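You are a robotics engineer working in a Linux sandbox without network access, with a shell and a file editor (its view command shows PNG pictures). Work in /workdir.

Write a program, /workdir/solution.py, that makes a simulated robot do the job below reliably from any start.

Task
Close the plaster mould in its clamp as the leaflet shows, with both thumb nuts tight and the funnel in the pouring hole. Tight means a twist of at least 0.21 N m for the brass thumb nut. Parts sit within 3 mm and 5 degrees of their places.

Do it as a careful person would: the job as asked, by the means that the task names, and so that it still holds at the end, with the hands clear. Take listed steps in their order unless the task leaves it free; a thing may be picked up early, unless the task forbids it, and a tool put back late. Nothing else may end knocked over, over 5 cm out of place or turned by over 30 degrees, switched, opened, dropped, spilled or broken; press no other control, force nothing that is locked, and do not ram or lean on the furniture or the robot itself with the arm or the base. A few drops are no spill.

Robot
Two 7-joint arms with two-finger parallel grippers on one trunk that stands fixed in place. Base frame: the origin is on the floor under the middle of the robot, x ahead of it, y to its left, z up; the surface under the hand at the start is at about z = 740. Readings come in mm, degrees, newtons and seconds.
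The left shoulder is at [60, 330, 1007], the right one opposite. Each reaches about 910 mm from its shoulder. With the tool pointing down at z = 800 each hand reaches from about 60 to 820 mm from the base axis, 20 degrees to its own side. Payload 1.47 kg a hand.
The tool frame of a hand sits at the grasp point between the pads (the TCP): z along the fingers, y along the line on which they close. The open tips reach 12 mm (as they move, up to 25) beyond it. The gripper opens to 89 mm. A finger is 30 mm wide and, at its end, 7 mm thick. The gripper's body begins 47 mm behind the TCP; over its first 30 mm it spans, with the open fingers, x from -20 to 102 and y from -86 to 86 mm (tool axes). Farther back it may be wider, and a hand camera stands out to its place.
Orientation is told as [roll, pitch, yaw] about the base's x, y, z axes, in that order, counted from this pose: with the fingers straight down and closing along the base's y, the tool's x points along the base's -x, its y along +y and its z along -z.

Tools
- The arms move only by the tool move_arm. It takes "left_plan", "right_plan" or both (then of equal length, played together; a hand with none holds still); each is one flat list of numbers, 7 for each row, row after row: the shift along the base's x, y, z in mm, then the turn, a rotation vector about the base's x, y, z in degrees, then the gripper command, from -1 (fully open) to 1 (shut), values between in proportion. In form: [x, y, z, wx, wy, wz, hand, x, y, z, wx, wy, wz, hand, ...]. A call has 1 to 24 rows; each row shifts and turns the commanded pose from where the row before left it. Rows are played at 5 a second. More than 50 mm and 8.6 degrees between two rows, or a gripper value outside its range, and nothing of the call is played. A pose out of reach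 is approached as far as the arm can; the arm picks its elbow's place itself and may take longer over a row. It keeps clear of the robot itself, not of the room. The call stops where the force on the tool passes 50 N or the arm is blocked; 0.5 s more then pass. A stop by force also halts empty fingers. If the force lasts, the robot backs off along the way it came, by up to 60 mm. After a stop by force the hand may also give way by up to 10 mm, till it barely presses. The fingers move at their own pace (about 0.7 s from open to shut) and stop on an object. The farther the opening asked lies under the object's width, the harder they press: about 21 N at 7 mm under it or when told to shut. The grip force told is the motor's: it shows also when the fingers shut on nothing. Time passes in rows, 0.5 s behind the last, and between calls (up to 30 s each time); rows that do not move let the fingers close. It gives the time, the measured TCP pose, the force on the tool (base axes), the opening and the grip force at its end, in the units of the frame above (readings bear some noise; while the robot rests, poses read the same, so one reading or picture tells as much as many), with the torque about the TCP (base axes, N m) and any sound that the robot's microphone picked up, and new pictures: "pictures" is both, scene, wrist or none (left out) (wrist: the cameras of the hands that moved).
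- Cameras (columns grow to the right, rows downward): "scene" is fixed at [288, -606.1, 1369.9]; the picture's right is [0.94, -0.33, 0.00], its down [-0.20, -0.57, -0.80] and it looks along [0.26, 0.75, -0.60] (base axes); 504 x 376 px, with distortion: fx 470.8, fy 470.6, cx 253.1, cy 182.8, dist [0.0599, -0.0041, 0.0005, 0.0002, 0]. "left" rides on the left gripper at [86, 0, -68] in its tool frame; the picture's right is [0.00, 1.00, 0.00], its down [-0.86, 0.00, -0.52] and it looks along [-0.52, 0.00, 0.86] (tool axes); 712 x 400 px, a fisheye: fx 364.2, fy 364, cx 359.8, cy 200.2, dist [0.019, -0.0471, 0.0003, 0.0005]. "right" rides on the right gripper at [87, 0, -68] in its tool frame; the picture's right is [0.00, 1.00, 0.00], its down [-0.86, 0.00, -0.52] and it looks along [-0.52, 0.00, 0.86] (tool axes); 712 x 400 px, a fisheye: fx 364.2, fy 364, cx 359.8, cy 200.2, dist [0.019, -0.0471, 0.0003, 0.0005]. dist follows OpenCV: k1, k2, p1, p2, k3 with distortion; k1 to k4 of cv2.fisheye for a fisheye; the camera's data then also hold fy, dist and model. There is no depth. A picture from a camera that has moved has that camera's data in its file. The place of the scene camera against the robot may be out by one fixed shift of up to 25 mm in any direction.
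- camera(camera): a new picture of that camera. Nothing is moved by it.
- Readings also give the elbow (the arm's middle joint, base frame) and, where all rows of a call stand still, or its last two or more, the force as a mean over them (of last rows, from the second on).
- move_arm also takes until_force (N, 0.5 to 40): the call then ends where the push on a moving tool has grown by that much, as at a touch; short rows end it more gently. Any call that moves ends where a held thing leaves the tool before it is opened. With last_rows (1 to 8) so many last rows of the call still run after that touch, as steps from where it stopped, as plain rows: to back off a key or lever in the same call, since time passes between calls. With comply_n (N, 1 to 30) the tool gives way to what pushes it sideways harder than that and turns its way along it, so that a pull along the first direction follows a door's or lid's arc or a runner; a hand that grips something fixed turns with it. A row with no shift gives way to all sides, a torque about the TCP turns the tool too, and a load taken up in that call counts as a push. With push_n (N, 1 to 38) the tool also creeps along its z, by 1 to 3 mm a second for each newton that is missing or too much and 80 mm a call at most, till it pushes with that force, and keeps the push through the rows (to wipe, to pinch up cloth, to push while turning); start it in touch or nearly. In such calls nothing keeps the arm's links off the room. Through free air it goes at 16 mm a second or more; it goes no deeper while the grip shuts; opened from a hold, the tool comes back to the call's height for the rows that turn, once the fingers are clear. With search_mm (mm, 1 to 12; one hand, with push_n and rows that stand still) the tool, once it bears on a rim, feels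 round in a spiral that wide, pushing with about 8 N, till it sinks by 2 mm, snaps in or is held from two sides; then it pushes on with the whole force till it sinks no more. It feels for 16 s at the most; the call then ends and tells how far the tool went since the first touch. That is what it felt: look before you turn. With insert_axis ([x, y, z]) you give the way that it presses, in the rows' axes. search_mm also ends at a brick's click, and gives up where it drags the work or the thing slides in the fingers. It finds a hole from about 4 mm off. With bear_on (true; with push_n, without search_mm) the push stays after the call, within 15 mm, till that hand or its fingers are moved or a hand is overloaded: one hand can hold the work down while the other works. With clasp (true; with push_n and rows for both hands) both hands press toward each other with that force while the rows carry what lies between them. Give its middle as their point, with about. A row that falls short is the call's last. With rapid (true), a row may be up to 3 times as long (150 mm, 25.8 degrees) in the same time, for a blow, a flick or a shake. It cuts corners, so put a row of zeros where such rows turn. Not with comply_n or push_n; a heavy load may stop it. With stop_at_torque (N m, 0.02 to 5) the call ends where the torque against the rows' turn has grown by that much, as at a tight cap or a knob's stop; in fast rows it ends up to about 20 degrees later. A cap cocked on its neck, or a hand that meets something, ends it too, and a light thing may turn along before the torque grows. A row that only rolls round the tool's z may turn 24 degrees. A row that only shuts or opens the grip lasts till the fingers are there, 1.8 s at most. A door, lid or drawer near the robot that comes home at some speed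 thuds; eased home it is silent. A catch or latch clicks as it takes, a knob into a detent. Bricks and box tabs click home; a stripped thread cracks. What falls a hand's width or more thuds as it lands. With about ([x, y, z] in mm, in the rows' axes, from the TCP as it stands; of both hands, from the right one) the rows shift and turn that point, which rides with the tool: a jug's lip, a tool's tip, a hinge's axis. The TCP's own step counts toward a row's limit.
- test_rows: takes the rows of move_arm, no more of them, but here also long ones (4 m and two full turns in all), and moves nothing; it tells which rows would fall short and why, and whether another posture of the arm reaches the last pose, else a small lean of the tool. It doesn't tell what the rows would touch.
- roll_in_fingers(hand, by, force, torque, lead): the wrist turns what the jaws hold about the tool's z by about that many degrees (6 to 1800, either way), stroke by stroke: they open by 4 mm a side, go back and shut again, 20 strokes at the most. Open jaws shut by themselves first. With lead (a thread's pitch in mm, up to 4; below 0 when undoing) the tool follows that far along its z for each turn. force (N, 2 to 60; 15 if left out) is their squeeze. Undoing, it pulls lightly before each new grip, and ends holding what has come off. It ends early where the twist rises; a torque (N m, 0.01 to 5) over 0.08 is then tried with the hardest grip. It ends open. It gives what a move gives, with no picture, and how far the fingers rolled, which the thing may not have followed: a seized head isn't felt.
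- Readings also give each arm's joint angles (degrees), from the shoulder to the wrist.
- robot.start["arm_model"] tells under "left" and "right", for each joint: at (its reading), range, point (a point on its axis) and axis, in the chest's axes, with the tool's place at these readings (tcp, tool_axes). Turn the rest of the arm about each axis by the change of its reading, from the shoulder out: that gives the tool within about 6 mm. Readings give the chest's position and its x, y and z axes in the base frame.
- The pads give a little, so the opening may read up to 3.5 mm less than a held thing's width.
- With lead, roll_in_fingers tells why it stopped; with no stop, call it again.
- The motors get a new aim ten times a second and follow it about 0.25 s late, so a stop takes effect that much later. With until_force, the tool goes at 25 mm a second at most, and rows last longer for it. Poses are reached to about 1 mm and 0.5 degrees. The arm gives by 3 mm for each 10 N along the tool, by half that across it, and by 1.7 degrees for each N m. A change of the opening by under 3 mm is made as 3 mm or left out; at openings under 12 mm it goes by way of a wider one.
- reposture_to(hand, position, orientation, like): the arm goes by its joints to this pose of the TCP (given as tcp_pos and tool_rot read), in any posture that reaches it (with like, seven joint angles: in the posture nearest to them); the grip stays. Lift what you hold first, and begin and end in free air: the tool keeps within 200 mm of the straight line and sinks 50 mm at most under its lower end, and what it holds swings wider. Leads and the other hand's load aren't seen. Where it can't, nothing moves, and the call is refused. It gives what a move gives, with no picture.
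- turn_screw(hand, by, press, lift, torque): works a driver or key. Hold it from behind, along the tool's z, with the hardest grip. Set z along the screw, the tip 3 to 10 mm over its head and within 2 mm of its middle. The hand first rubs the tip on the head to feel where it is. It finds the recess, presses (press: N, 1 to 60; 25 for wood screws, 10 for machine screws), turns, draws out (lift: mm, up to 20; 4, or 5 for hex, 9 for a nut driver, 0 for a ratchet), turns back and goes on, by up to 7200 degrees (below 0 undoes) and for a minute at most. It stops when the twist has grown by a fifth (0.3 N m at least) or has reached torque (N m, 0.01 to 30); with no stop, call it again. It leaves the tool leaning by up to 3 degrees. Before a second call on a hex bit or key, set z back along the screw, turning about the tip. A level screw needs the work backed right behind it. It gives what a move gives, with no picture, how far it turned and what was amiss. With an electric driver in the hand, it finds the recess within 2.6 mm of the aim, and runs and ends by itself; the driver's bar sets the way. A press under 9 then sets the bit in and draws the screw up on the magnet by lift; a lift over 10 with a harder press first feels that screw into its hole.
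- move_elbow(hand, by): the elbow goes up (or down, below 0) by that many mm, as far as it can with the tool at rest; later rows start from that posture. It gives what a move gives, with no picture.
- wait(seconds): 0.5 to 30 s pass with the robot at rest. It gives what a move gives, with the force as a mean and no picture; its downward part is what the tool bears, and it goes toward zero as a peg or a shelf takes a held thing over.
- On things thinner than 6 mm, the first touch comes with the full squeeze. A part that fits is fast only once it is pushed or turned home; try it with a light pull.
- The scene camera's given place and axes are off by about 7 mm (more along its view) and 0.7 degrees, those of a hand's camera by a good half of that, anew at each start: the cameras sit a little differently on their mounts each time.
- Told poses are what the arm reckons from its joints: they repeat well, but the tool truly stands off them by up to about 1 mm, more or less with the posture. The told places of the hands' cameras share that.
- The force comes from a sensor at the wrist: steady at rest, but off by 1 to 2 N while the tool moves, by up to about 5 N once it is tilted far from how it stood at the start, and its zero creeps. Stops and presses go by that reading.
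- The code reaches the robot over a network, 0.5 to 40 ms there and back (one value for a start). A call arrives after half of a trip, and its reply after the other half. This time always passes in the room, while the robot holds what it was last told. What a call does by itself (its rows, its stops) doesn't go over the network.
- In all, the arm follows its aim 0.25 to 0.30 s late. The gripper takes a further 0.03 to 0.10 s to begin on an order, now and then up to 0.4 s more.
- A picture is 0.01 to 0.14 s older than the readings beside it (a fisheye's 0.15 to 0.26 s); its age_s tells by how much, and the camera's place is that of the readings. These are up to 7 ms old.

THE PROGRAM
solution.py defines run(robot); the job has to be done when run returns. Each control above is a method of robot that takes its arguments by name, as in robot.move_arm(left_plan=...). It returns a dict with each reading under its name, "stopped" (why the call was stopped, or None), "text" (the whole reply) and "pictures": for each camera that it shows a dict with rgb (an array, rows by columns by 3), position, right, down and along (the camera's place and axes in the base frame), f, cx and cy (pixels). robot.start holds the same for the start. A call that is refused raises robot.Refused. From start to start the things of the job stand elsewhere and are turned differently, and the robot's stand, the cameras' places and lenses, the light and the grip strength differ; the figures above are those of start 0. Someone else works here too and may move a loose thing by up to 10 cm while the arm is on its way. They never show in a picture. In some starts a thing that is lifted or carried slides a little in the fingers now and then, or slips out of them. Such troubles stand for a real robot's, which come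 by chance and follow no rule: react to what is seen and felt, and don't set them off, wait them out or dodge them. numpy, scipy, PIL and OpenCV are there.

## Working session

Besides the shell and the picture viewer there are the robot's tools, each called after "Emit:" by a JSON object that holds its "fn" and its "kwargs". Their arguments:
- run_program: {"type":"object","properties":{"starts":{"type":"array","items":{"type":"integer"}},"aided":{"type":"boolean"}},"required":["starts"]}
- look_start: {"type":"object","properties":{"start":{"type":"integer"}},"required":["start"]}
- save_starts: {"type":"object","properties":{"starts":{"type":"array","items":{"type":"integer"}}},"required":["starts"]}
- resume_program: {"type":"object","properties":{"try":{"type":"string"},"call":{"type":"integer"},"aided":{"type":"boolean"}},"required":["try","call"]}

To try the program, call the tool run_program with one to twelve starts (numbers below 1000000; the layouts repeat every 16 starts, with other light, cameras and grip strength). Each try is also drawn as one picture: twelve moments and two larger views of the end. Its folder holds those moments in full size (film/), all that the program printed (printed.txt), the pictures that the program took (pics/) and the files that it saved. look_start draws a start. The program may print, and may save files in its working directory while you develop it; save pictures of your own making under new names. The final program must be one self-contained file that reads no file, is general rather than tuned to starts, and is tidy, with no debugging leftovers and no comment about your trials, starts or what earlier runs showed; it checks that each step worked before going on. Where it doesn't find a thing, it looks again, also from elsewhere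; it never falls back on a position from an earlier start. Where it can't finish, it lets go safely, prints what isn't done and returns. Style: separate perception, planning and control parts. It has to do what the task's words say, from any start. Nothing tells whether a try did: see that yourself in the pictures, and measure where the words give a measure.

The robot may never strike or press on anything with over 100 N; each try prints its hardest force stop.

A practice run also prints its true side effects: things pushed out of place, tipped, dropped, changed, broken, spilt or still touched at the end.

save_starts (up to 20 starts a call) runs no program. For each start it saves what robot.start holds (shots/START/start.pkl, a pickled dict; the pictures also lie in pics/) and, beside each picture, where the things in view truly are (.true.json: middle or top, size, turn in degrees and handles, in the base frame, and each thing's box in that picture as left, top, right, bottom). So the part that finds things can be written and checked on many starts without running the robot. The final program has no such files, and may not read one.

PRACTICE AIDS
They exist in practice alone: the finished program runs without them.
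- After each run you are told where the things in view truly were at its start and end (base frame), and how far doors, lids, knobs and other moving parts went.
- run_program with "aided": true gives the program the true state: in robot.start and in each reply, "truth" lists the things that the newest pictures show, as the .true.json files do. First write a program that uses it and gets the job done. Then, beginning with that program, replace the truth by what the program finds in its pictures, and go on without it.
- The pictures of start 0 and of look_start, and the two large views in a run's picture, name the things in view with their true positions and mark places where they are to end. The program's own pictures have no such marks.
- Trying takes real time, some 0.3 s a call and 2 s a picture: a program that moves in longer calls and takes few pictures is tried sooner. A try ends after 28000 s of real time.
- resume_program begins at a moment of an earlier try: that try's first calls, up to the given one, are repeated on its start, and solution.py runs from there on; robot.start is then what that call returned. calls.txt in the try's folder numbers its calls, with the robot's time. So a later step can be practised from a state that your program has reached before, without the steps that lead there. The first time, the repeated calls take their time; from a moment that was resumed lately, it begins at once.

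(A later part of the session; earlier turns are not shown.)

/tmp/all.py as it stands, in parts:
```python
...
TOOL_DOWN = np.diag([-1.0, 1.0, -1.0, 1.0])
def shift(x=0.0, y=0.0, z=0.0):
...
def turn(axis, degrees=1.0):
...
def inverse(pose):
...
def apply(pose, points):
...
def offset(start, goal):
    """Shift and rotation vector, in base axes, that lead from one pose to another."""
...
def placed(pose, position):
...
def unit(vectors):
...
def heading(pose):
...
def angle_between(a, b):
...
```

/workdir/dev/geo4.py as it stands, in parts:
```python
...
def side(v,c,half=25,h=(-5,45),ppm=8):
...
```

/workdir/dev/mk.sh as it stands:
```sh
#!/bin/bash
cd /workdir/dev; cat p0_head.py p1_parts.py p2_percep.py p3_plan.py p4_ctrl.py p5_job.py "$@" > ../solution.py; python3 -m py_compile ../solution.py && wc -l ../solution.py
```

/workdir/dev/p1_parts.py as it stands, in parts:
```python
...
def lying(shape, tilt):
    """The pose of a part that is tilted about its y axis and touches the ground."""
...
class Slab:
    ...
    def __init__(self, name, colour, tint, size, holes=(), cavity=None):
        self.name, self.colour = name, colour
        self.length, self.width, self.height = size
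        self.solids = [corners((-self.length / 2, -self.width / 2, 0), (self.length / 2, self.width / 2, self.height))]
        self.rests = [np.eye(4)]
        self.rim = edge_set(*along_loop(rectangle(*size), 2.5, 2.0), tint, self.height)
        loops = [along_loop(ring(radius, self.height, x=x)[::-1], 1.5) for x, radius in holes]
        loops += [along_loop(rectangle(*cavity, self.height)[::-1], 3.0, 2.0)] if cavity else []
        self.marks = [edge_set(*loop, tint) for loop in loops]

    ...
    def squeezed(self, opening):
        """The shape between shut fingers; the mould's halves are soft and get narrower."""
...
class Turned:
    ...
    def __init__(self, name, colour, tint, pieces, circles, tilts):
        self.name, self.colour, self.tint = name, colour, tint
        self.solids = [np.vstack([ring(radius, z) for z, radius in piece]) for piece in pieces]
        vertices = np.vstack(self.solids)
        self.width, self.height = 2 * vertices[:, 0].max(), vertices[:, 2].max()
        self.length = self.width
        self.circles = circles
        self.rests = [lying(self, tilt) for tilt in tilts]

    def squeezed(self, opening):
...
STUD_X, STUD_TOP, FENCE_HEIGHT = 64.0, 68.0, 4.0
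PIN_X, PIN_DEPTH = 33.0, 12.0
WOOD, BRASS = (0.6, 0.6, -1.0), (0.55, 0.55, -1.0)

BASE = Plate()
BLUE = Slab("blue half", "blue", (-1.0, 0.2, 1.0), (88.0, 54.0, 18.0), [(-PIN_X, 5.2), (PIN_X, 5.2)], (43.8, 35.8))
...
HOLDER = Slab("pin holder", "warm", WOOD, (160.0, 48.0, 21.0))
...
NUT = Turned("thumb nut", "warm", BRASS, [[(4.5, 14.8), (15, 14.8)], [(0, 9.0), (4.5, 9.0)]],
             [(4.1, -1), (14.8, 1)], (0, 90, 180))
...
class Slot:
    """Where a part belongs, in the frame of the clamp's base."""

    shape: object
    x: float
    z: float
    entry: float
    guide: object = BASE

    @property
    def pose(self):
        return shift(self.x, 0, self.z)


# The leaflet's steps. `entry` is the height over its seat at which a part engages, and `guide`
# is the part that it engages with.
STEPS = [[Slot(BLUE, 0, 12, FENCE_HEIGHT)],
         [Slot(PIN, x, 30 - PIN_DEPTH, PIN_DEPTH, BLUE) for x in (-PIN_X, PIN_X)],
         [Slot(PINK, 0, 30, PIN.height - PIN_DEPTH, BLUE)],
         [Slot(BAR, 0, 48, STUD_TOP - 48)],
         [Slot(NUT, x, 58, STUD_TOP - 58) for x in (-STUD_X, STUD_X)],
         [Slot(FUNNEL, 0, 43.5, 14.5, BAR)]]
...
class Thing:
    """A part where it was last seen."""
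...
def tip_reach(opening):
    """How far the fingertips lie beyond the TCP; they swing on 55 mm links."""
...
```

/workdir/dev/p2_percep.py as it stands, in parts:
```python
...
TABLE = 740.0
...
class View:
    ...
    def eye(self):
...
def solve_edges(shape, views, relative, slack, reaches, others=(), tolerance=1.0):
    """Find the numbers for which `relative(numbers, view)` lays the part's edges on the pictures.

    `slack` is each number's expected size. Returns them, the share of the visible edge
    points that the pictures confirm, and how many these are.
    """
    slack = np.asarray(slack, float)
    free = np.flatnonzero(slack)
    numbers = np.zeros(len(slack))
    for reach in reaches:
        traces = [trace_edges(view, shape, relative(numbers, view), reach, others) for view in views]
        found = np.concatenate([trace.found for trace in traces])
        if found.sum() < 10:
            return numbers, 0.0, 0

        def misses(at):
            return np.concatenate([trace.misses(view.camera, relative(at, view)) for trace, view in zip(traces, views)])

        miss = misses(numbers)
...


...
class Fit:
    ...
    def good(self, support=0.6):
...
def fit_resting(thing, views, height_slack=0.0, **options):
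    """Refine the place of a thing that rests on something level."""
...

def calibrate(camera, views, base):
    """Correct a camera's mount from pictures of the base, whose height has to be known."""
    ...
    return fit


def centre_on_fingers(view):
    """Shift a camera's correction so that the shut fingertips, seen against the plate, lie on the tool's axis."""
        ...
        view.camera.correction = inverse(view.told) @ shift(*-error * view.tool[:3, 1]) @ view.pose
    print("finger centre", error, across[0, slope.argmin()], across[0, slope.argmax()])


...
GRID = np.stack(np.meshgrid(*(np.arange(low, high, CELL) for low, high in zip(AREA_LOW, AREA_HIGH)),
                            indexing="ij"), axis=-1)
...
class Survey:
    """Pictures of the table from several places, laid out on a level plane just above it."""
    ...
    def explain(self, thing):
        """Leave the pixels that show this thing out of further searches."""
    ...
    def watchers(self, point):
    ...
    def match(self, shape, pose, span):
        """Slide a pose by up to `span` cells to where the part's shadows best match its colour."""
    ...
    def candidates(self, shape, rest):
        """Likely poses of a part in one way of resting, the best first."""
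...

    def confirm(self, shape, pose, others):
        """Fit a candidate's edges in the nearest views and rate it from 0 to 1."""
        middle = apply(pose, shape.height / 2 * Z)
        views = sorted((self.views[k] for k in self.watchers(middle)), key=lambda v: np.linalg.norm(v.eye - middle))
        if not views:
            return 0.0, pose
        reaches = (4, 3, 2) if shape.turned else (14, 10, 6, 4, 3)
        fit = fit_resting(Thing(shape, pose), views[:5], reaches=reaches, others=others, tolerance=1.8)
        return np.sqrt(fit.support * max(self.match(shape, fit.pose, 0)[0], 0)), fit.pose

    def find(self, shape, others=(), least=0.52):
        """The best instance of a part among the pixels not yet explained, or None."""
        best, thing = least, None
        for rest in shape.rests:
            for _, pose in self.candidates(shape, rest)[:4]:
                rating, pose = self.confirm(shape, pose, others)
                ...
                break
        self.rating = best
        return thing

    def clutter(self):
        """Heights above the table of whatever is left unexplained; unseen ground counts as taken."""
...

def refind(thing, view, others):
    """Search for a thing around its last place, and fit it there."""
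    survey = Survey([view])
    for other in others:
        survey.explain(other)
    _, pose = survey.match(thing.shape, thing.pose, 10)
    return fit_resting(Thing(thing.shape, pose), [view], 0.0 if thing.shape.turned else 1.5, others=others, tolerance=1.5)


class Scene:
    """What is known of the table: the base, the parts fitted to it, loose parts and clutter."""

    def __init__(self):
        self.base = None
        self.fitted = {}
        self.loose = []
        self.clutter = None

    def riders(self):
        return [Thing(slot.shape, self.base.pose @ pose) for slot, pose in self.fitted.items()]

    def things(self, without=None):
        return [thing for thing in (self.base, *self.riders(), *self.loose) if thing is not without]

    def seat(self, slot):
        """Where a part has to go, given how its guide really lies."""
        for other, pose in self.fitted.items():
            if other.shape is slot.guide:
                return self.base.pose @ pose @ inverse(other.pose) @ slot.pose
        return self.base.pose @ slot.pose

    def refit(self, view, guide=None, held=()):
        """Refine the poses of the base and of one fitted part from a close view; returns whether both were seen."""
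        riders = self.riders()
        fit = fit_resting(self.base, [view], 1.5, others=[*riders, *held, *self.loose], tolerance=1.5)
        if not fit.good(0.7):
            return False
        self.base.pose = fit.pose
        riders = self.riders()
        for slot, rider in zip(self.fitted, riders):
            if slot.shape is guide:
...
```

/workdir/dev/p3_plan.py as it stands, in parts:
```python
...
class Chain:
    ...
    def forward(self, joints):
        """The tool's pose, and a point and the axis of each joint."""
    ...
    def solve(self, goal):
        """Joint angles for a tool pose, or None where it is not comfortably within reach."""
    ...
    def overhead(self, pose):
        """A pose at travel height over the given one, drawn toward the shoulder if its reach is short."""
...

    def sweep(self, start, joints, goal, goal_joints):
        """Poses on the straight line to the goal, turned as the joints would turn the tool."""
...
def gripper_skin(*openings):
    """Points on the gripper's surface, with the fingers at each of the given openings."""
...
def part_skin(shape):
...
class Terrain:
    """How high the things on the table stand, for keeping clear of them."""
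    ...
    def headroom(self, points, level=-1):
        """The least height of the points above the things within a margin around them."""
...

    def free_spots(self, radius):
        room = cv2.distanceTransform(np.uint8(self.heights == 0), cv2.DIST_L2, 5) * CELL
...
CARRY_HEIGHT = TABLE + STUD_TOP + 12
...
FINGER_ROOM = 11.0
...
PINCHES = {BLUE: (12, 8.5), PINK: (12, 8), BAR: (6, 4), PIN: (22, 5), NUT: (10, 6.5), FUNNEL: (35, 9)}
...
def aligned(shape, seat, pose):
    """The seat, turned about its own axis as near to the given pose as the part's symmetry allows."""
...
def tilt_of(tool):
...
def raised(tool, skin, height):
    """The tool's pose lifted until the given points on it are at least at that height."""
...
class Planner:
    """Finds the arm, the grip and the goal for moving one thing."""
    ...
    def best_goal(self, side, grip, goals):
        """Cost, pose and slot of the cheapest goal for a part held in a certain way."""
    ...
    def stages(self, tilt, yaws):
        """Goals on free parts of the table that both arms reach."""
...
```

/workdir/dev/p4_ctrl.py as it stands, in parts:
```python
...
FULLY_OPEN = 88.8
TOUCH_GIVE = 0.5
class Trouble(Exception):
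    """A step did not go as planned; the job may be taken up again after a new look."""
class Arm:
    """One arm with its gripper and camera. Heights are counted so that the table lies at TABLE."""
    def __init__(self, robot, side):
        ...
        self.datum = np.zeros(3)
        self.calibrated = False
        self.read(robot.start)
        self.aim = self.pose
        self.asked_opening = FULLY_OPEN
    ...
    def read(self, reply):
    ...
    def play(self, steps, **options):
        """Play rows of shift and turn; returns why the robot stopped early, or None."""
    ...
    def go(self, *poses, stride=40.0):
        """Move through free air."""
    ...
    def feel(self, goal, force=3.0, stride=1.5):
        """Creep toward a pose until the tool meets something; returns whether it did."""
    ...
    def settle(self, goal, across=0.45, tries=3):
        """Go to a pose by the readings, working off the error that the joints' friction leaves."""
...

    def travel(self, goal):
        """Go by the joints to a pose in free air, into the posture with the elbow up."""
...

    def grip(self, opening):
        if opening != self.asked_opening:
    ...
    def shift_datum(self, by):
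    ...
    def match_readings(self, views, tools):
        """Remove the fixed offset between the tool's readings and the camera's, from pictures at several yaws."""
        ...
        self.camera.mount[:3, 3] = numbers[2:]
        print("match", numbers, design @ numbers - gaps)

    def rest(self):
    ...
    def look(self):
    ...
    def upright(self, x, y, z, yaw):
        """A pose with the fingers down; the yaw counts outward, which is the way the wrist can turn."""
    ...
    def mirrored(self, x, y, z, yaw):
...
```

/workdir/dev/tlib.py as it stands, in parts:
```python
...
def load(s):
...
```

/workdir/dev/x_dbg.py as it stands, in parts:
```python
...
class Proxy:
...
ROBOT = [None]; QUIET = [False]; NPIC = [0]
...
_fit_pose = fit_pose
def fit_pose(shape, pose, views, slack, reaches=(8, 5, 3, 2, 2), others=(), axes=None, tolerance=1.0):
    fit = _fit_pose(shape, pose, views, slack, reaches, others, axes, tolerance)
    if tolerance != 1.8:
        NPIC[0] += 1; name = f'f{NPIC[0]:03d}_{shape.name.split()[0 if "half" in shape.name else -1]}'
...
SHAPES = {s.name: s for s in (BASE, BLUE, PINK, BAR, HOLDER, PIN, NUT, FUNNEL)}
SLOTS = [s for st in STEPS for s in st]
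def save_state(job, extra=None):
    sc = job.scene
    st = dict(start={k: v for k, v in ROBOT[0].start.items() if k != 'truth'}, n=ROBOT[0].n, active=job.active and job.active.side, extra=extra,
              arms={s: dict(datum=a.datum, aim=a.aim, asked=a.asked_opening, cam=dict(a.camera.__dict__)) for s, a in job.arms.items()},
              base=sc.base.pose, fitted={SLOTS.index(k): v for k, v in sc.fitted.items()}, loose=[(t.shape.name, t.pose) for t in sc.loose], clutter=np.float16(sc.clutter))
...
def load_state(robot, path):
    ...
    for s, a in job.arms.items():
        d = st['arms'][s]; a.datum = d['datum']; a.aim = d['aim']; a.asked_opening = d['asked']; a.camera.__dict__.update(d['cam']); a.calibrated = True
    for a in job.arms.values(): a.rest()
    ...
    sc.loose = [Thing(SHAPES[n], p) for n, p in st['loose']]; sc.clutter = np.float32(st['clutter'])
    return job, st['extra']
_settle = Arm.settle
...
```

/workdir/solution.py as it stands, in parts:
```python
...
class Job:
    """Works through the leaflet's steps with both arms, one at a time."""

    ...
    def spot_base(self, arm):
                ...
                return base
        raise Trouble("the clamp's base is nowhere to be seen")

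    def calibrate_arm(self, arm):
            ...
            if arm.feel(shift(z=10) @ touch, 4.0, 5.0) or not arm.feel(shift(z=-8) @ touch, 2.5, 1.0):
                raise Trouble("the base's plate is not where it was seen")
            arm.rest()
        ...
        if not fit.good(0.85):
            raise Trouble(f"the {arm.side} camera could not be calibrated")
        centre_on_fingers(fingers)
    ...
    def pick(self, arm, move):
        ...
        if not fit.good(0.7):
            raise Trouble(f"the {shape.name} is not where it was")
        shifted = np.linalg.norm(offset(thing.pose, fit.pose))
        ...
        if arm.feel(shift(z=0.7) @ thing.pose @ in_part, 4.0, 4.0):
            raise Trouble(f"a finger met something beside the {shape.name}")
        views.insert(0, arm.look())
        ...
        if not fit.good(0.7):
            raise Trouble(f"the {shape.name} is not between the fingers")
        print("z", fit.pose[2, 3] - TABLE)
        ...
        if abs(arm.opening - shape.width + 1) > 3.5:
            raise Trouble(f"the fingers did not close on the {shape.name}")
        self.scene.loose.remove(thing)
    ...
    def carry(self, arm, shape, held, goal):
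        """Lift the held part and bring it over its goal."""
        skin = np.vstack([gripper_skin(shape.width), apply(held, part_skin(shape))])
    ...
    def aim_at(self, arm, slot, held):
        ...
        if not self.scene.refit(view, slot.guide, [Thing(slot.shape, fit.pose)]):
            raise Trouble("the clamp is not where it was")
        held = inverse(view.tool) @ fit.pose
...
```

```bash
cd /workdir/dev; cp -r /workdir/dev /workdir/dev_bak1; python3 - <<'E'
s=open('p2_percep.py').read()
s=s.replace('''    print("finger centre", error, across[0, slope.argmin()], across[0, slope.argmax()])
''','')
s=s.replace('''        self.rating = best
''','')
s=s.replace('''    def confirm(self, shape, pose, others):
        """Fit a candidate's edges in the nearest views and rate it from 0 to 1."""
        middle = apply(pose, shape.height / 2 * Z)
        views = sorted((self.views[k] for k in self.watchers(middle)), key=lambda v: np.linalg.norm(v.eye - middle))
        if not views:
            return 0.0, pose
        reaches = (4, 3, 2) if shape.turned else (14, 10, 6, 4, 3)
        fit = fit_resting(Thing(shape, pose), views[:5], reaches=reaches, others=others, tolerance=1.8)
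''','''    def nearest(self, point):
        """The views that show a point best."""
        views = (self.views[k] for k in self.watchers(point))
        return sorted(views, key=lambda view: np.linalg.norm(view.eye - point))[:5]

    def confirm(self, shape, pose, others):
        """Fit a candidate's edges in the nearest views and rate it from 0 to 1."""
        thing = Thing(shape, pose)
        reaches = (4, 3, 2) if shape.turned else (14, 10, 6, 4, 3)
        fit = fit_resting(thing, self.nearest(thing.middle()), reaches=reaches, others=others, tolerance=1.8)
''')
s=s.replace('''        found = np.concatenate([trace.found for trace in traces])
        if found.sum() < 10:
            return numbers, 0.0, 0
''','''        if sum(trace.found.sum() for trace in traces) < 10:
            return numbers, 0.0, 0
        found = np.concatenate([trace.found for trace in traces])
''')
s=s.replace('''def calibrate(camera, views, base):''','''def fit_held(load, view):
    """Refine a held part's pose in the tool; it may have slid or turned between the fingers."""
    shape, pose = load.shape.squeezed(view.opening), view.tool @ load.pose
    options = dict(axes=view.tool, tolerance=1.5)
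    fit = fit_pose(shape, pose, [view], (0.3, 0.1, 1, 0.1, 0.3, 0.3), **options)
    slid = fit_pose(shape, pose, [view], (3, 0.1, 3, 0.1, 4, 0.3), (20, 14, 8, 5, 3, 2, 2), **options)
    if slid.support > fit.support + 0.08:
        fit = slid
    return Fit(inverse(view.tool) @ fit.pose, fit.support, fit.count)


def calibrate(camera, views, base):''')
i=s.index('def refind(thing, view, others):')
s=s[:i].rstrip('\n')+'''


def refind(thing, view, others):
    """Search for a thing around its last place, and fit it there."""
    survey = Survey([view])
    for other in others:
        survey.explain(other)
    _, pose = survey.match(thing.shape, thing.pose, 10)
    height_slack = 0.0 if thing.shape.turned else 1.5
    return fit_resting(Thing(thing.shape, pose), [view], height_slack, others=others, tolerance=1.5)


class Scene:
    """What is known of the table: the base, the parts fitted to it, loose parts and clutter."""

    def __init__(self):
        self.base = None
        self.fitted = {}
        self.loose = []
        self.clutter = np.zeros(GRID.shape[:2], np.float32)

    def riders(self, without=None):
        return [Thing(slot.shape, self.base.pose @ pose) for slot, pose in self.fitted.items() if slot is not without]

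    def things(self, without=None):
        return [thing for thing in (self.base, *self.riders(), *self.loose) if thing is not without]

    def vacancies(self):
        return [slot for step in STEPS for slot in step if slot not in self.fitted]

    def seat(self, slot):
        """Where a part has to go, given how its guide really lies."""
        for other, pose in self.fitted.items():
            if other.shape is slot.guide:
                return self.base.pose @ pose @ inverse(other.pose) @ slot.pose
        return self.base.pose @ slot.pose

    def refit(self, views, guide=None, held=()):
        """Refine the poses of the base and of one fitted part from close views; returns whether both were seen."""
        fit = fit_resting(self.base, views, 1.5, others=[*self.things(self.base), *held], tolerance=1.5)
        if not fit.good(0.6):
            return False
        self.base.pose = fit.pose
        for slot, rider in zip(self.fitted, self.riders()):
            if slot.shape is guide:
                fit = fit_resting(rider, views, others=[*self.riders(slot), *held], reaches=(5, 3, 2, 2), tolerance=1.5)
                if not fit.good(0.4):
                    return False
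                self.fitted[slot] = inverse(self.base.pose) @ fit.pose
        return True

    def review(self, slot, views, height=0.0, support=0.6):
        """Note whether a part is seen in its slot, where it should stand at some height over its seat."""
        seat = self.base.pose @ slot.pose
        fit = fit_pose(slot.shape, shift(z=height) @ seat, views, (2, 2, 3, 3, 3, 0 if slot.shape.turned else 3),
                       others=[self.base, *self.riders(slot)], tolerance=1.5)
        error = apply(inverse(seat), apply(fit.pose, slot.shape.height / 2 * Z)) - slot.shape.height / 2 * Z
        lean = angle_between(fit.pose[:3, 2], Z)
        level = lean < (4.5 if slot.shape.turned else 1.8)
        low = -3.0 < error[2] < (NUT_START + 1.8 if slot.shape is NUT else 2.0)
        if not (fit.good(support) and np.hypot(*error[:2]) < 2.5 and level and low):
            self.fitted.pop(slot, None)
            return False
        self.fitted[slot] = shift(*error[:2], error[2] if slot.shape is NUT else 0.0) @ slot.pose
        return True

    def height(self, slot):
        """How far a fitted part stands over its seat."""
        return self.fitted[slot][2, 3] - slot.z if slot in self.fitted else 0.0

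    def update(self, survey):
        """Find everything anew in a survey; returns whether the base was seen."""
        self.loose = []
        if not self.refit(survey.nearest(self.base.middle())):
            return False
        views = survey.nearest(self.base.middle())
        vacant = self.vacancies()
        for slot in next((step for step in STEPS if set(step) & set(vacant)), STEPS[-1]):
            self.review(slot, views, self.height(slot))
        for thing in self.things():
            survey.explain(thing)
        wanted = [slot.shape for slot in self.vacancies()] + [HOLDER]
        for shape in sorted(wanted, key=lambda shape: (shape.turned, shape is HOLDER, -shape.width)):
            thing = survey.find(shape, self.things())
            if thing:
                self.loose.append(thing)
                survey.explain(thing)
        self.clutter = survey.clutter()
        return True
'''
open('p2_percep.py','w').write(s)

s=open('p1_parts.py').read()
s=s.replace('''PIN_X, PIN_DEPTH = 33.0, 12.0
''','''PIN_X, PIN_DEPTH = 33.0, 12.0
THREAD_PITCH = 1.25
NUT_START = 7.2  # how high over its seat a nut rests on the first turn of the thread
''')
s=s.replace('''    entry: float
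    guide: object = BASE
''','''    entry: float
    guide: object = BASE
    start: float = 0.0
''').replace("Slot(NUT, x, 58, STUD_TOP - 58)","Slot(NUT, x, 58, STUD_TOP - 58, BASE, NUT_START)")
s=s.replace('''# The leaflet's steps. `entry` is the height over its seat at which a part engages, and `guide`
# is the part that it engages with.''','''# The leaflet's steps. `entry` is the height over its seat at which a part engages, `guide` is the
# part that it engages with, and `start` is the height at which it comes to rest without being turned.''')
open('p1_parts.py','w').write(s)

s=open('p3_plan.py').read()
s=s.replace('''    def free_spots(self, radius):''','''    def skirt(self, tool, skin):
        """The tool's pose, drawn up and back until the given points on it pass over everything."""
        for _ in range(25):
            if self.headroom(apply(tool, skin)) > 5:
                break
            tool = shift(x=-8, z=5) @ tool
        return tool

    def free_spots(self, radius):''')
open('p3_plan.py','w').write(s)

s=open('p4_ctrl.py').read()
s=s.replace('''        print("match", numbers, design @ numbers - gaps)
''','')
s=s.replace('''        self.calibrated = False
''','''        self.calibrated = False
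        self.load = None
''')
i=s.index('    def travel(self, goal):'); j=s.index('    def grip(self, opening):')
s=s[:i]+'''    def seek(self, force):
        """Press down and feel round until the held part sinks into its place."""
        self.play([np.zeros(6)] * 2, push_n=force, search_mm=3, insert_axis=[0, 0, -1])
        self.aim = self.pose

    def screw(self, degrees, torque):
        """Turn what lies between the fingers clockwise; returns how far, and whether the torque was reached."""
        stopped = self.read(self.robot.roll_in_fingers(
            hand=self.side, by=float(np.clip(degrees, 6, 1800)), force=15, torque=torque, lead=THREAD_PITCH))
        self.aim, self.asked_opening, self.load = self.pose, self.opening, None
        return self.reply["fingers rolled"], "torque asked" in (stopped or "")

    def posture(self, pose):
        joints = self.chain.solve(pose)
        if joints is None:
            raise Trouble(f"a pose is out of the {self.side} arm's reach")
        return joints

    def glide(self, goal, skin, terrain):
        """Go to a pose on a line that keeps the given points on the tool over everything."""
        path = self.chain.sweep(self.aim, self.joints, goal, self.posture(goal))
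        self.go(*[terrain.skirt(raised(pose, skin, CARRY_HEIGHT), skin) for pose in path[:-1]], goal)

    def travel(self, goal, terrain):
        """Go by the joints to a pose in free air, into the posture with the elbow up."""
        joints, skin = self.posture(goal), gripper_skin(30.0)
        if any(terrain.headroom(apply(pose, skin)) < 25 for pose in self.chain.swing(self.joints, joints)):
            return self.glide(goal, skin, terrain)
        angles = Rotation.from_matrix((goal @ TOOL_DOWN)[:3, :3]).as_euler("xyz", degrees=True)
        try:
            stopped = self.read(self.robot.reposture_to(
                hand=self.side, position=(goal[:3, 3] - self.datum).tolist(),
                orientation=angles.tolist(), like=joints.tolist()))
        except self.robot.Refused:
            return self.glide(goal, skin, terrain)
        self.aim = self.pose if stopped else goal
        if stopped:
            raise Trouble(f"the {self.side} arm was {stopped}")

    def rise(self):
        high = self.chain.overhead(self.aim)
        if high[2, 3] > self.aim[2, 3] + 1:
            self.go(high)

    def transit(self, goal, opening, terrain):
        """Go up, over and down to a pose, with empty fingers."""
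        self.rise()
        self.grip(opening)
        high = self.chain.overhead(goal)
        self.travel(high, terrain)
        if high[2, 3] > goal[2, 3] + 1:
            self.go(goal, stride=25.0)

    def holds(self, shape):
        return abs(self.opening - shape.width + 1) < 3.5

'''+s[j:]
open('p4_ctrl.py','w').write(s)

s=open('p3_plan.py').read()
s=s.replace('''    def sweep(self, start, joints, goal, goal_joints):''','''    def swing(self, joints, goal_joints):
        """The tool's poses while all joints turn evenly."""
        return [self.forward(between)[0] for between in np.linspace(joints, goal_joints, 16)]

    def sweep(self, start, joints, goal, goal_joints):''')
s+='''

def plan_set_down(chains, scene, side, load, pose):
    """A goal on the table for a held part that now has the given pose, or None."""
    planner = Planner(chains, scene, Thing(load.shape, pose))
    tilt = min(load.shape.tilts, key=lambda tilt: abs(tilt - angle_between(pose[:3, 2], Z)))
    return planner.best_goal(side, inverse(load.pose), planner.stages(tilt, range(0, 360 if tilt else 180, 30)))[1]
'''
open('p3_plan.py','w').write(s)
s=open('p1_parts.py').read()
s=s.replace('''        self.rests = [np.eye(4)]
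''','''        self.tilts = (0,)
''').replace('''        self.circles = circles
        self.rests = [lying(self, tilt) for tilt in tilts]
''','''        self.circles, self.tilts = circles, tilts
''')
open('p1_parts.py','w').write(s)
s=open('p2_percep.py').read()
s=s.replace('''        for rest in shape.rests:
            for _, pose in self.candidates(shape, rest)[:4]:''','''        for tilt in shape.tilts:
            for _, pose in self.candidates(shape, lying(shape, tilt))[:4]:''')
open('p2_percep.py','w').write(s)
E
cat > p5_job.py <<'E'


# Poses of the left hand as (x, y, z, yaw); the right hand's are their mirror images.
PARK = (380, 330, 1080, 40)
OVERVIEWS = [(480, 30, 1010, 10), (400, 70, 1060, 10), (570, 90, 990, 10)]
SURVEY_POSES = [(660, 80, 930, 5), (520, 80, 930, 5), (370, 70, 930, 5),
                (370, 250, 930, 15), (520, 310, 930, 20), (690, 280, 930, 20)]
SURVEY_SHIFTS = [(0, 0, 0, 0), (-30, 40, 15, 15), (10, -30, 20, 30)]

TIGHT_TORQUE = 0.30
ATTEMPTS = 14
MOVES_PER_STEP = 10


class Job:
    """Works through the leaflet's steps with both arms, one at a time."""

    def __init__(self, robot):
        self.arms = {side: Arm(robot, side) for side in ("left", "right")}
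        self.chains = {side: arm.chain for side, arm in self.arms.items()}
        self.scene = Scene()
        self.active = None
        self.nut_grips = {}
        self.tight = False

    # ---- Getting about

    def terrain(self):
        return Terrain(self.scene.clutter, self.scene.things() if self.scene.base else [])

    def reach(self, arm, goal, opening=FULLY_OPEN):
        """Bring an empty hand to a pose, with the other arm parked."""
        if self.active not in (None, arm):
            self.park(self.active)
        self.active = arm
        arm.transit(goal, opening, self.terrain())

    def park(self, arm):
        arm.transit(arm.mirrored(*PARK), FULLY_OPEN, self.terrain())
        self.active = None

    # ---- Looking around

    def spot_base(self, arm):
        for overview in OVERVIEWS:
            self.reach(arm, arm.mirrored(*overview))
            base = Survey([arm.look()]).find(BASE)
            if base:
                return base
        raise Trouble("the clamp's base is nowhere to be seen")

    def touch_plate(self, arm, base):
        """Learn the height of the base's plate with shut fingers; returns a view of them just over it."""
        spot = base.pose[:3, 3] + 15 * unit((arm.chain.shoulder - base.pose[:3, 3]) * (1, 1, 0))
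        yaw = 10 + (arm.chain.outward * heading(base.pose) - 10) % 180
        touch = arm.upright(*spot[:2], TABLE + BASE.height + tip_reach(0), yaw)
        if arm.chain.solve(shift(z=70) @ touch) is None:
            return None
        self.reach(arm, shift(z=70) @ touch, 0)
        if arm.feel(shift(z=10) @ touch, 4.0, 5.0) or not arm.feel(shift(z=-8) @ touch, 2.5, 1.0):
            raise Trouble("the base's plate is not where it was seen")
        arm.rest()
        arm.shift_datum((touch[2, 3] - TOUCH_GIVE - arm.pose[2, 3]) * Z)
        arm.go(shift(z=3) @ touch)
        return arm.look()

    def calibrate_arm(self, arm):
        """Find the table's height by touch, and the camera's true mount from pictures of the base."""
        base = self.spot_base(arm)
        fingers = self.touch_plate(arm, base)
        toward = (arm.chain.shoulder - base.pose[:3, 3]) * (1, 1, 0)
        spot = base.pose[:3, 3] + unit(toward) * max(0, np.linalg.norm(toward) - 660)
        views, tools = [], []
        for height, yaw in ((880, 170), (880, 90), (880, 10), (980, 10)):
            self.reach(arm, arm.upright(*spot[:2], height, yaw))
            views.append(arm.look())
            tools.append(arm.pose)
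        arm.match_readings(views, tools)
        fit = calibrate(arm.camera, views, base)
        if not fit.good(0.85):
            raise Trouble(f"the {arm.side} camera could not be calibrated")
        if fingers:
            if np.linalg.norm((fingers.tool - fit.pose)[:2, 3]) > 30:
                raise Trouble("the fingers missed the middle of the base's plate")
            centre_on_fingers(fingers)
        self.scene.base = Thing(BASE, fit.pose)
        arm.calibrated = True

    def survey(self, attempt):
        """Picture the whole table with both hands, from other places each time, and find everything anew."""
        views = []
        for arm in sorted(self.arms.values(), key=lambda arm: arm is not self.active):
            if not arm.calibrated:
                self.calibrate_arm(arm)
            for pose in OVERVIEWS[:1] + SURVEY_POSES:
                self.reach(arm, arm.mirrored(*np.add(pose, SURVEY_SHIFTS[attempt % len(SURVEY_SHIFTS)])))
                views.append(arm.look())
        if not self.scene.update(Survey(views)):
            raise Trouble("the clamp's base is nowhere to be seen")

    # ---- Moving one part

    def pick(self, arm, move):
        """Take the move's thing, unless it turns out to lie so far off that the move needs a new plan."""
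        thing, shape = move.thing, move.thing.shape
        others = self.scene.things(thing)
        in_part = inverse(thing.pose) @ move.pick
        self.reach(arm, shift(z=CARRY_HEIGHT - TABLE) @ move.pick, shape.width + FINGER_ROOM)
        views = [arm.look()]
        fit = refind(thing, views[0], others)
        if not fit.good(0.7):
            raise Trouble(f"the {shape.name} is not where it was")
        off = np.linalg.norm(offset(thing.pose, fit.pose))
        thing.pose = fit.pose
        if off > 7:
            return
        arm.settle(shift(z=45) @ thing.pose @ in_part, 0.8, 2)
        if arm.feel(shift(z=0.7) @ thing.pose @ in_part, 4.0, 4.0):
            raise Trouble(f"a finger met something beside the {shape.name}")
        views.insert(0, arm.look())
        fit = fit_resting(thing, views, 1.5, reaches=(7, 5, 3, 2, 2), others=others, tolerance=1.5)
        if not fit.good(0.7):
            raise Trouble(f"the {shape.name} is not between the fingers")
        thing.pose = fit.pose
        arm.settle(thing.pose @ in_part, 0.6, 2)
        arm.grip(0)
        view = arm.look()
        if not arm.holds(shape):
            arm.grip(shape.width + FINGER_ROOM)
            raise Trouble(f"the fingers did not close on the {shape.name}")
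        pose = placed(view.tool @ inverse(move.grip), thing.pose[:3, 3])
        pose = shift(*-apply(inverse(view.tool), pose[:3, 3])[1] * view.tool[:3, 1]) @ pose
        fit = fit_pose(shape.squeezed(arm.opening), pose, [view], (1, 0.2, 0.3, 0.3, 0.3, 0.5),
                       axes=view.tool, tolerance=1.5)
        arm.load = Thing(shape, inverse(view.tool) @ fit.pose)
        self.scene.loose.remove(thing)

    def carry(self, arm, goal):
        """Lift the held part and bring it over its goal."""
        shape, held = arm.load.shape, arm.load.pose
        skin = np.vstack([gripper_skin(shape.width), apply(held, part_skin(shape))])
        arm.go(raised(arm.aim, skin, CARRY_HEIGHT), stride=15.0)
        arm.glide(raised(shift(z=25) @ goal @ inverse(held), skin, CARRY_HEIGHT), skin, self.terrain())

    def check_load(self, arm):
        """See how the held part lies in the fingers; returns the view."""
        view = arm.look()
        fit = fit_held(arm.load, view)
        if not arm.holds(arm.load.shape) or not fit.good(0.35):
            raise Trouble(f"the {arm.load.shape.name} has slipped")
        arm.load.pose = fit.pose
        return view

    def aim_at(self, arm, slot):
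        """Look at the held part and at its seat; returns the tool's pose with the part seated."""
        view = self.check_load(arm)
        part = Thing(slot.shape, view.tool @ arm.load.pose)
        if not self.scene.refit([view], slot.guide, [part]):
            raise Trouble("the clamp is not where it was")
        return aligned(slot.shape, self.scene.seat(slot), part.pose) @ inverse(arm.load.pose)

    def lower_into(self, arm, slot):
        """Bring the held part down into its slot by sight, and by feel if it catches."""
        for _ in range(2):
            arm.settle(shift(z=slot.entry + 8) @ self.aim_at(arm, slot), tries=1)
            tool = self.aim_at(arm, slot)
            home = tool[2, 3] + slot.start
            arm.settle(shift(z=slot.entry + 3) @ tool)
            arm.feel(shift(z=slot.start - 3) @ tool, 4.0, 1.2)
            arm.rest()
            room = slot.entry - slot.start
            if arm.pose[2, 3] - home > min(room / 2, 2.5):
                arm.seek(8)
            if arm.pose[2, 3] - home < min(0.6 * room, 4.0):
                return
            arm.go(shift(z=slot.entry + 10) @ tool, stride=6.0)
        raise Trouble(f"the {slot.shape.name} does not go into its place")

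    def release(self, arm, shape):
        arm.grip(shape.width + FINGER_ROOM)
        arm.load = None
        arm.go(shift(z=45) @ arm.aim, stride=10.0)

    def confirm(self, arm, slot, height=0.0):
        """See from two heights that a part which was let go of sits in its slot."""
        views = [arm.look()]
        arm.rise()
        views.append(arm.look())
        if not (self.scene.refit(views, held=[Thing(slot.shape, self.scene.seat(slot))])
                and self.scene.review(slot, views, height)):
            raise Trouble(f"the {slot.shape.name} does not sit in its place")

    def fit_part(self, arm, slot):
        self.lower_into(arm, slot)
        if slot.shape is NUT:
            self.nut_grips[slot] = arm, inverse(self.scene.base.pose) @ arm.aim
            self.run_down(arm, slot, slot.start)
        self.release(arm, slot.shape)
        self.confirm(arm, slot)

    def set_down(self, arm, goal):
        """Put the held part on the table."""
        shape = arm.load.shape
        self.check_load(arm)
        tool = goal @ inverse(arm.load.pose)
        early = arm.feel(shift(z=8) @ tool, 4.0, 4.0)
        if early:
            raise Trouble(f"something is in the way of setting the {shape.name} down")
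        arm.feel(shift(z=-4) @ tool, 3.0, 1.0)
        self.release(arm, shape)
        self.scene.loose.append(Thing(shape, goal))

    # ---- The nuts

    def nut_pose(self, arm, slot, height):
        """The tool's pose for turning a nut that stands at some height over its seat."""
        pinch, depth = PINCHES[NUT]
        level = apply(self.scene.base.pose @ slot.pose, (height + pinch - depth + tip_reach(NUT.width) + 0.5) * Z)
        return shift(*level) @ turn(Z, heading(arm.aim @ TOOL_DOWN)) @ TOOL_DOWN

    def run_down(self, arm, slot, height):
        """Spin a nut down until it just meets the bar, which then stays level while the other one goes on."""
        while height > 0.4:
            rolled, tight = arm.screw(min(720, (height - 0.2) / THREAD_PITCH * 360), TIGHT_TORQUE)
            if tight or rolled < 6:
                return
            height -= rolled / 360 * THREAD_PITCH
            arm.settle(self.nut_pose(arm, slot, height))

    def straddle(self, slot):
        """Bring open fingers around a nut on its stud; returns the arm."""
        arm, tool = self.nut_grips[slot]
        self.reach(arm, shift(z=35) @ self.scene.base.pose @ tool, NUT.width + FINGER_ROOM)
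        views = [arm.look()]
        if not (self.scene.refit(views) and self.scene.review(slot, views, self.scene.height(slot))):
            raise Trouble("a nut is not on its stud")
        tool = self.nut_pose(arm, slot, self.scene.height(slot))
        arm.settle(shift(z=18) @ tool, 0.8, 2)
        if arm.feel(tool, 4.0, 3.0):
            raise Trouble("a finger met something beside a nut")
        arm.settle(tool)
        return arm

    def tighten(self, slots):
        """Tighten the nuts in turn, until one holds the torque without turning after the other was tightened."""
        for slot in slots:
            if self.scene.height(slot) > 2.0:
                arm = self.straddle(slot)
                self.run_down(arm, slot, self.scene.height(slot))
                self.release(arm, NUT)
                self.confirm(arm, slot)
        other_tight = False
        for slot in itertools.islice(itertools.cycle(slots), 8):
            arm = self.straddle(slot)
            rolled, tight = arm.screw(720, TIGHT_TORQUE)
            self.release(arm, NUT)
            self.confirm(arm, slot)
            tight = tight and self.scene.height(slot) < 2.5
            if tight and other_tight and rolled < 20:
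                self.tight = True
                return
            other_tight = tight
        raise Trouble("the nuts do not get tight")

    # ---- The whole job

    def do_step(self, step):
        for _ in range(MOVES_PER_STEP):
            slots = [slot for slot in step if slot not in self.scene.fitted]
            if not slots:
                return
            move = plan_step(self.chains, self.scene, slots)
            if move is None:
                raise Trouble(f"no {step[0].shape.name} is seen within reach")
            arm = self.arms[move.side]
            self.pick(arm, move)
            if arm.load:
                self.carry(arm, move.goal)
                if move.slot:
                    self.fit_part(arm, move.slot)
                else:
                    self.set_down(arm, move.goal)
        raise Trouble(f"the {step[0].shape.name} does not get to its place")

    def empty_hand(self):
        """After trouble, put a part that is still held on the table and lift the hand."""
        arm = self.active
        if arm is None:
            return
        arm.rest()
        if arm.load and arm.opening > 3:
            goal = plan_set_down(self.chains, self.scene, arm.side, arm.load, arm.pose @ arm.load.pose)
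            if goal is not None:
                self.carry(arm, goal)
                self.set_down(arm, goal)
        arm.load = None
        arm.rise()

    def work(self):
        """Do the job, with a new look at the table after each trouble."""
        for arm in self.arms.values():
            self.park(arm)
        for attempt in range(ATTEMPTS):
            try:
                self.empty_hand()
                self.survey(attempt)
                for step in STEPS:
                    self.do_step(step)
                    if step[0].shape is NUT and not self.tight:
                        self.tighten(step[::-1])
                return
            except Trouble as trouble:
                print(f"Looking again, as {trouble}.")

    def finish(self):
        self.empty_hand()
        if self.active:
            self.park(self.active)
        undone = [f"a {slot.shape.name} is not in its place" for slot in self.scene.vacancies()]
        undone += [] if self.tight else ["the nuts are not tight"]
        print("Not done: " + "; ".join(undone) + "." if undone else "The mould is closed, clamped and has its funnel.")


def run(robot):
    job = Job(robot)
    job.work()
    job.finish()
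E
python3 - <<'E'
s=open('/workdir/dev/x_dbg.py').read()
s=s.replace("def fit_pose(shape, pose, views, slack, reaches=(8, 5, 3, 2, 2), others=(), axes=None, tolerance=1.0):","def fit_pose(shape, pose, views, slack, reaches=(8, 5, 3, 2, 2), others=(), axes=None, tolerance=1.0):")
s=s.replace("    if tolerance != 1.8:","    if tolerance != 1.8 and views:")
s=s.replace("asked=a.asked_opening,","asked=a.asked_opening, load=a.load and (a.load.shape.name, a.load.pose),")
s=s.replace("a.calibrated = True","a.calibrated = True; a.load = d.get('load') and Thing(SHAPES[d['load'][0]], d['load'][1])")
s=s.replace("extra=extra,","extra=extra, tight=job.tight, grips={SLOTS.index(k): (v[0].side, v[1]) for k, v in job.nut_grips.items()},")
s=s.replace("    return job, st['extra']","    job.tight = st.get('tight', False); job.nut_grips = {SLOTS[k]: (job.arms[v[0]], v[1]) for k, v in st.get('grips', {}).items()}\n    return job, st['extra']")
s+='''
LOG = []
def note(*a):
    line = ' '.join(str(x) for x in a); LOG.append(line); print(f'[{ROBOT[0].n}]', line)
def wrap(cls, name, before=None, after=None):
    f = getattr(cls, name)
    def g(self, *a, **k):
        if before: before(self, *a, **k)
        r = f(self, *a, **k)
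        if after: after(self, r, *a, **k)
        return r
    setattr(cls, name, g)
short = lambda shape: shape.name.split()[0 if 'half' in shape.name else -1]
_plan_step = plan_step
def plan_step(chains, scene, slots):
    t = time.process_time(); m = _plan_step(chains, scene, slots); t = time.process_time() - t
    if m: note(f'{short(m.thing.shape)}:{m.side[0]}' + (f' c{m.cost:.0f}' if m.cost > 2 else '') + (f' t{tilt_of(m.pick):.0f}/{tilt_of(m.goal @ m.grip):.0f}' if tilt_of(m.pick) > 1 else '') + ('' if m.slot else f' STAGE{m.goal[:2,3].round()} up{m.goal[2,2]:.1f}') + (f' {t:.0f}s' if t > 5 else ''))
    return m
def dump_views(views, name):
    pickle.dump([dict(told=v.told, rgb=np.uint8((v.image / v.camera.gains).round()), opening=v.opening, cam=dict(v.camera.__dict__)) for v in views], open(name, 'wb'))
def after_update(self, r, survey):
    note('survey', r, 'missing', sorted(set(short(s.shape) for s in self.vacancies() if sum(t.shape is s.shape for t in self.loose) < sum(o.shape is s.shape for o in self.vacancies()))))
    for t in self.loose: print('      ', t.shape.name, t.middle().round(1), f'yaw {heading(t.pose):.0f} up {t.pose[2,2]:.2f}')
def before_update(self, survey):
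    dump_views(survey.views, f'survey{ROBOT[0].n}.pkl')
    pickle.dump(dict(base=self.base.pose, fitted={SLOTS.index(k): v for k, v in self.fitted.items()}), open(f'before{ROBOT[0].n}.pkl', 'wb'))
wrap(Scene, 'update', before_update, after_update)
wrap(Job, 'survey', None, lambda self, r, *a: save_state(self))
wrap(Job, 'confirm', None, lambda self, r, *a: save_state(self))
wrap(Job, 'set_down', None, lambda self, r, *a: save_state(self))
wrap(Arm, 'seek', lambda self, f: setattr(self, 'z0', self.pose), lambda self, r, f: note('seek', offset(self.z0, self.pose)[:3].round(1)))
wrap(Arm, 'screw', None, lambda self, r, d, t: (note(f'screw {r[0]:.0f}{"T" if r[1] else ""}' + (f' ({self.reply["stopped"]})' if self.reply["stopped"] and not r[1] else ''))))
wrap(Arm, 'feel', None, lambda self, r, goal, *a, **k: print(f'   feel {r}', offset(goal, self.pose), self.force))
_fit_held = fit_held
def fit_held(load, view):
    fit = _fit_held(load, view); mid = shift(z=load.shape.height / 2); d = offset(load.pose @ mid, fit.pose @ mid)
    if np.linalg.norm(d) > 1.2: note('slid', d.round(1), f's{fit.support:.2f}')
    return fit
_init = Trouble.__init__
def trouble_init(self, *a): _init(self, *a); note('TROUBLE', *a)
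Trouble.__init__ = trouble_init
def summary():
    print('.\\n' * 700); print(' | '.join(LOG))
_run = run
def run(robot):
    ROBOT[0] = Proxy(robot)
    try: _run(ROBOT[0])
    finally: summary()
'''
open('/workdir/dev/x_dbg.py','w').write(s)
E
./mk.sh x_dbg.py
```

```text
1713 ../solution.py
```

Emit:
{"fn": "run_program", "kwargs": {"starts": [12]}}

```text
start 12: the program ran to its end; ended at 1002 s after 512 calls; force stops 0; side effects: none; picture: runs/021_start12/film.png
truly, at the start (base frame, mm): mould clamp base middle [501.0, 16.0, 774.0], turned 9.0 degrees; blue mould half middle [415.0, 152.0, 749.0], turned -116.0 degrees; pink mould half middle [583.0, -173.0, 749.0], turned -166.0 degrees; clamp bar middle [678.0, -234.0, 745.0], turned -90.0 degrees; brass guide pin middle [704.0, 330.0, 754.0], turned 136.0 degrees; brass guide pin middle [641.0, 322.0, 754.0], turned 8.0 degrees; small yellow funnel middle [707.0, 90.0, 760.0], turned -11.0 degrees; brass thumb nut middle [389.0, -86.0, 747.0], turned 119.0 degrees; brass thumb nut middle [632.0, -5.0, 747.0], turned -157.0 degrees; pin holder middle [635.0, 205.0, 750.0], turned -90.0 degrees; short upright panel middle [532.0, -465.0, 778.0], turned -90.0 degrees; short upright panel middle [574.0, -465.0, 778.0], turned -90.0 degrees; short upright panel middle [616.0, -465.0, 778.0], turned -90.0 degrees; panel holder middle [595.0, -465.0, 748.0], turned -90.0 degrees; long back panel middle [658.0, -465.0, 778.0], turned -90.0 degrees
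truly, at the end (base frame, mm): mould clamp base middle [498.0, 14.0, 774.0], turned 10.0 degrees; blue mould half middle [497.0, 14.0, 761.0], turned 10.0 degrees; pink mould half middle [497.0, 14.0, 779.0], turned -170.0 degrees; clamp bar middle [497.0, 14.0, 793.0], turned 10.0 degrees; small yellow funnel middle [497.0, 13.0, 803.0], turned -151.0 degrees; brass thumb nut middle [435.0, 2.0, 805.0], turned 50.0 degrees; brass thumb nut middle [561.0, 25.0, 805.0], turned -133.0 degrees; short upright panel middle [532.0, -465.0, 778.0], turned -90.0 degrees; short upright panel middle [574.0, -465.0, 778.0], turned -90.0 degrees; short upright panel middle [616.0, -465.0, 778.0], turned -90.0 degrees; panel holder middle [595.0, -465.0, 748.0], turned -90.0 degrees; long back panel middle [658.0, -465.0, 778.0], turned -90.0 degrees; pin holder middle [635.0, 205.0, 750.0], turned -90.0 degrees
 -0.12  0.   -0.04  0.  ] s=0.63 n=82
   [496] f121_funnel hand d=[ 0.51  0.   -0.45 -0.    0.28 -0.  ] s=0.61 n=79
   [496] f122_base rest d=[-0.03  0.28  0.19 -0.    0.    0.01] s=0.99 n=156
   [496] f123_bar rest d=[-0.2  -0.16  0.   -0.   -0.    0.03] s=0.97 n=66
   settle (-0.3 0.5 -0.3 0.2)(-0.1 0.3 0.0 0.5)
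   feel True [-0.31 -0.44 15.94 -0.42 -0.26  0.04] [-0.6  0.  -0.3]
[501] seek [ -1.   -0.3 -13.6]
   [509] f124_base rest d=[-0.08 -0.37 -0.03 -0.    0.    0.06] s=1.00 n=392
   [509] f125_funnel rest d=[-0.56 -0.42  0.78 -1.48  2.24  0.  ] s=0.99 n=253
STATE 509
The mould is closed, clamped and has its funnel.
.
.
.
.
.
.
.
.
.
.
.
.
.
.
.
.
.
.
.
.
.
.
.
.
.
.
.
.
.
.
.
.
.
.
.
.
.
.
.
.
.
.
.
.
.
.
.
.
.
.
.
.
.
.
.
.
.
.
.
.
.
.
.
.
.
.
.
.
.
.
.
.
.
.
.
.
.
.
.
.
.
.
.
.
.
.
.
.
.
.
.
.
.
.
.
.
.
.
.
.
.
.
.
.
.
.
.
.
.
.
.
.
.
.
.
.
.
.
.
.
.
.
.
.
.
.
.
.
.
.
.
.
.
.
.
.
.
.
.
.
.
.
.
.
.
.
.
.
.
.
.
.
.
.
.
.
.
.
.
.
.
.
.
.
.
.
.
.
.
.
.
.
.
.
.
.
.
.
.
.
.
.
.
.
.
.
.
.
.
.
.
.
.
.
.
.
.
.
.
.
.
.
.
.
.
.
.
.
.
.
.
.
.
.
.
.
.
.
.
.
.
.
.
.
.
.
.
.
.
.
.
.
.
.
.
.
.
.
.
.
.
.
.
.
.
.
.
.
.
.
.
.
.
.
.
.
.
.
.
.
.
.
.
.
.
.
.
.
.
.
.
.
.
.
.
.
.
.
.
.
.
.
.
.
.
.
.
.
.
.
.
.
.
.
.
.
.
.
.
.
.
.
.
.
.
.
.
.
.
.
.
.
.
.
.
.
.
.
.
.
.
.
.
.
.
.
.
.
.
.
.
.
.
.
.
.
.
.
.
.
.
.
.
.
.
.
.
.
.
.
.
.
.
.
.
.
.
.
.
.
.
.
.
.
.
.
.
.
.
.
.
.
.
.
.
.
.
.
.
.
.
.
.
.
.
.
.
.
.
.
.
.
.
.
.
.
.
.
.
.
.
.
.
.
.
.
.
.
.
.
.
.
.
.
.
.
.
.
.
.
.
.
.
.
.
.
.
.
.
.
.
.
.
.
.
.
.
.
.
.
.
.
.
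.
.
.
.
.
.
.
.
.
.
.
.
.
.
.
.
.
.
.
.
.
.
.
.
.
.
.
.
.
.
.
.
.
.
.
.
.
.
.
.
.
.
.
.
.
.
.
.
.
.
.
.
.
.
.
.
.
.
.
.
.
.
.
.
.
.
.
.
.
.
.
.
.
.
.
.
.
.
.
.
.
.
.
.
.
.
.
.
.
.
.
.
.
.
.
.
.
.
.
.
.
.
.
.
.
.
.
.
.
.
.
.
.
.
.
.
.
.
.
.
.
.
.
.
.
.
.
.
.
.
.
.
.
.
.
.
.
.
.
.
.
.
.
.
.
.
.
.
.
.
.
.
.
.
.
.
.
.
.
.
.
.
.
.
.
.
.
.
.
.
.
.
.
.
.
.
.
.
.
.
.
.
.
.
.
.
.
.
.
.
.
.
.
.
.
.
.
.
.
.
.
.
.
.
.
.
.
.
.
.
.
.
.
.
.
.
.
.
.
.
.
.
.
.
.
.
.
.
.
.
.
.
.
.
.
.
.
.
.
.
.
.
.
.
.
.
.
.
.
.
.
.
.
.
.
.
.

survey True missing [] | blue:l | pin:l | seek [ -2.7   1.6 -12.1] | pin:l | pink:r | bar:r | nut:r | seek [-3.1 -2.7 -2.6] | screw 720 | screw 720 | screw 576 | nut:l | seek [-0.5  1.8 -4. ] | screw 720 | screw 720 | screw 576 | screw 182T | screw 135T | screw 1T | funnel:l | slid [-0.3  0.   0.3 -0.  -2.5 -0. ] s0.82 | TROUBLE the clamp is not where it was | survey True missing [] | funnel:l | slid [-0.8  0.   0.6 -0.  -2.7  0. ] s0.68 | seek [ -1.   -0.3 -13.6]
```

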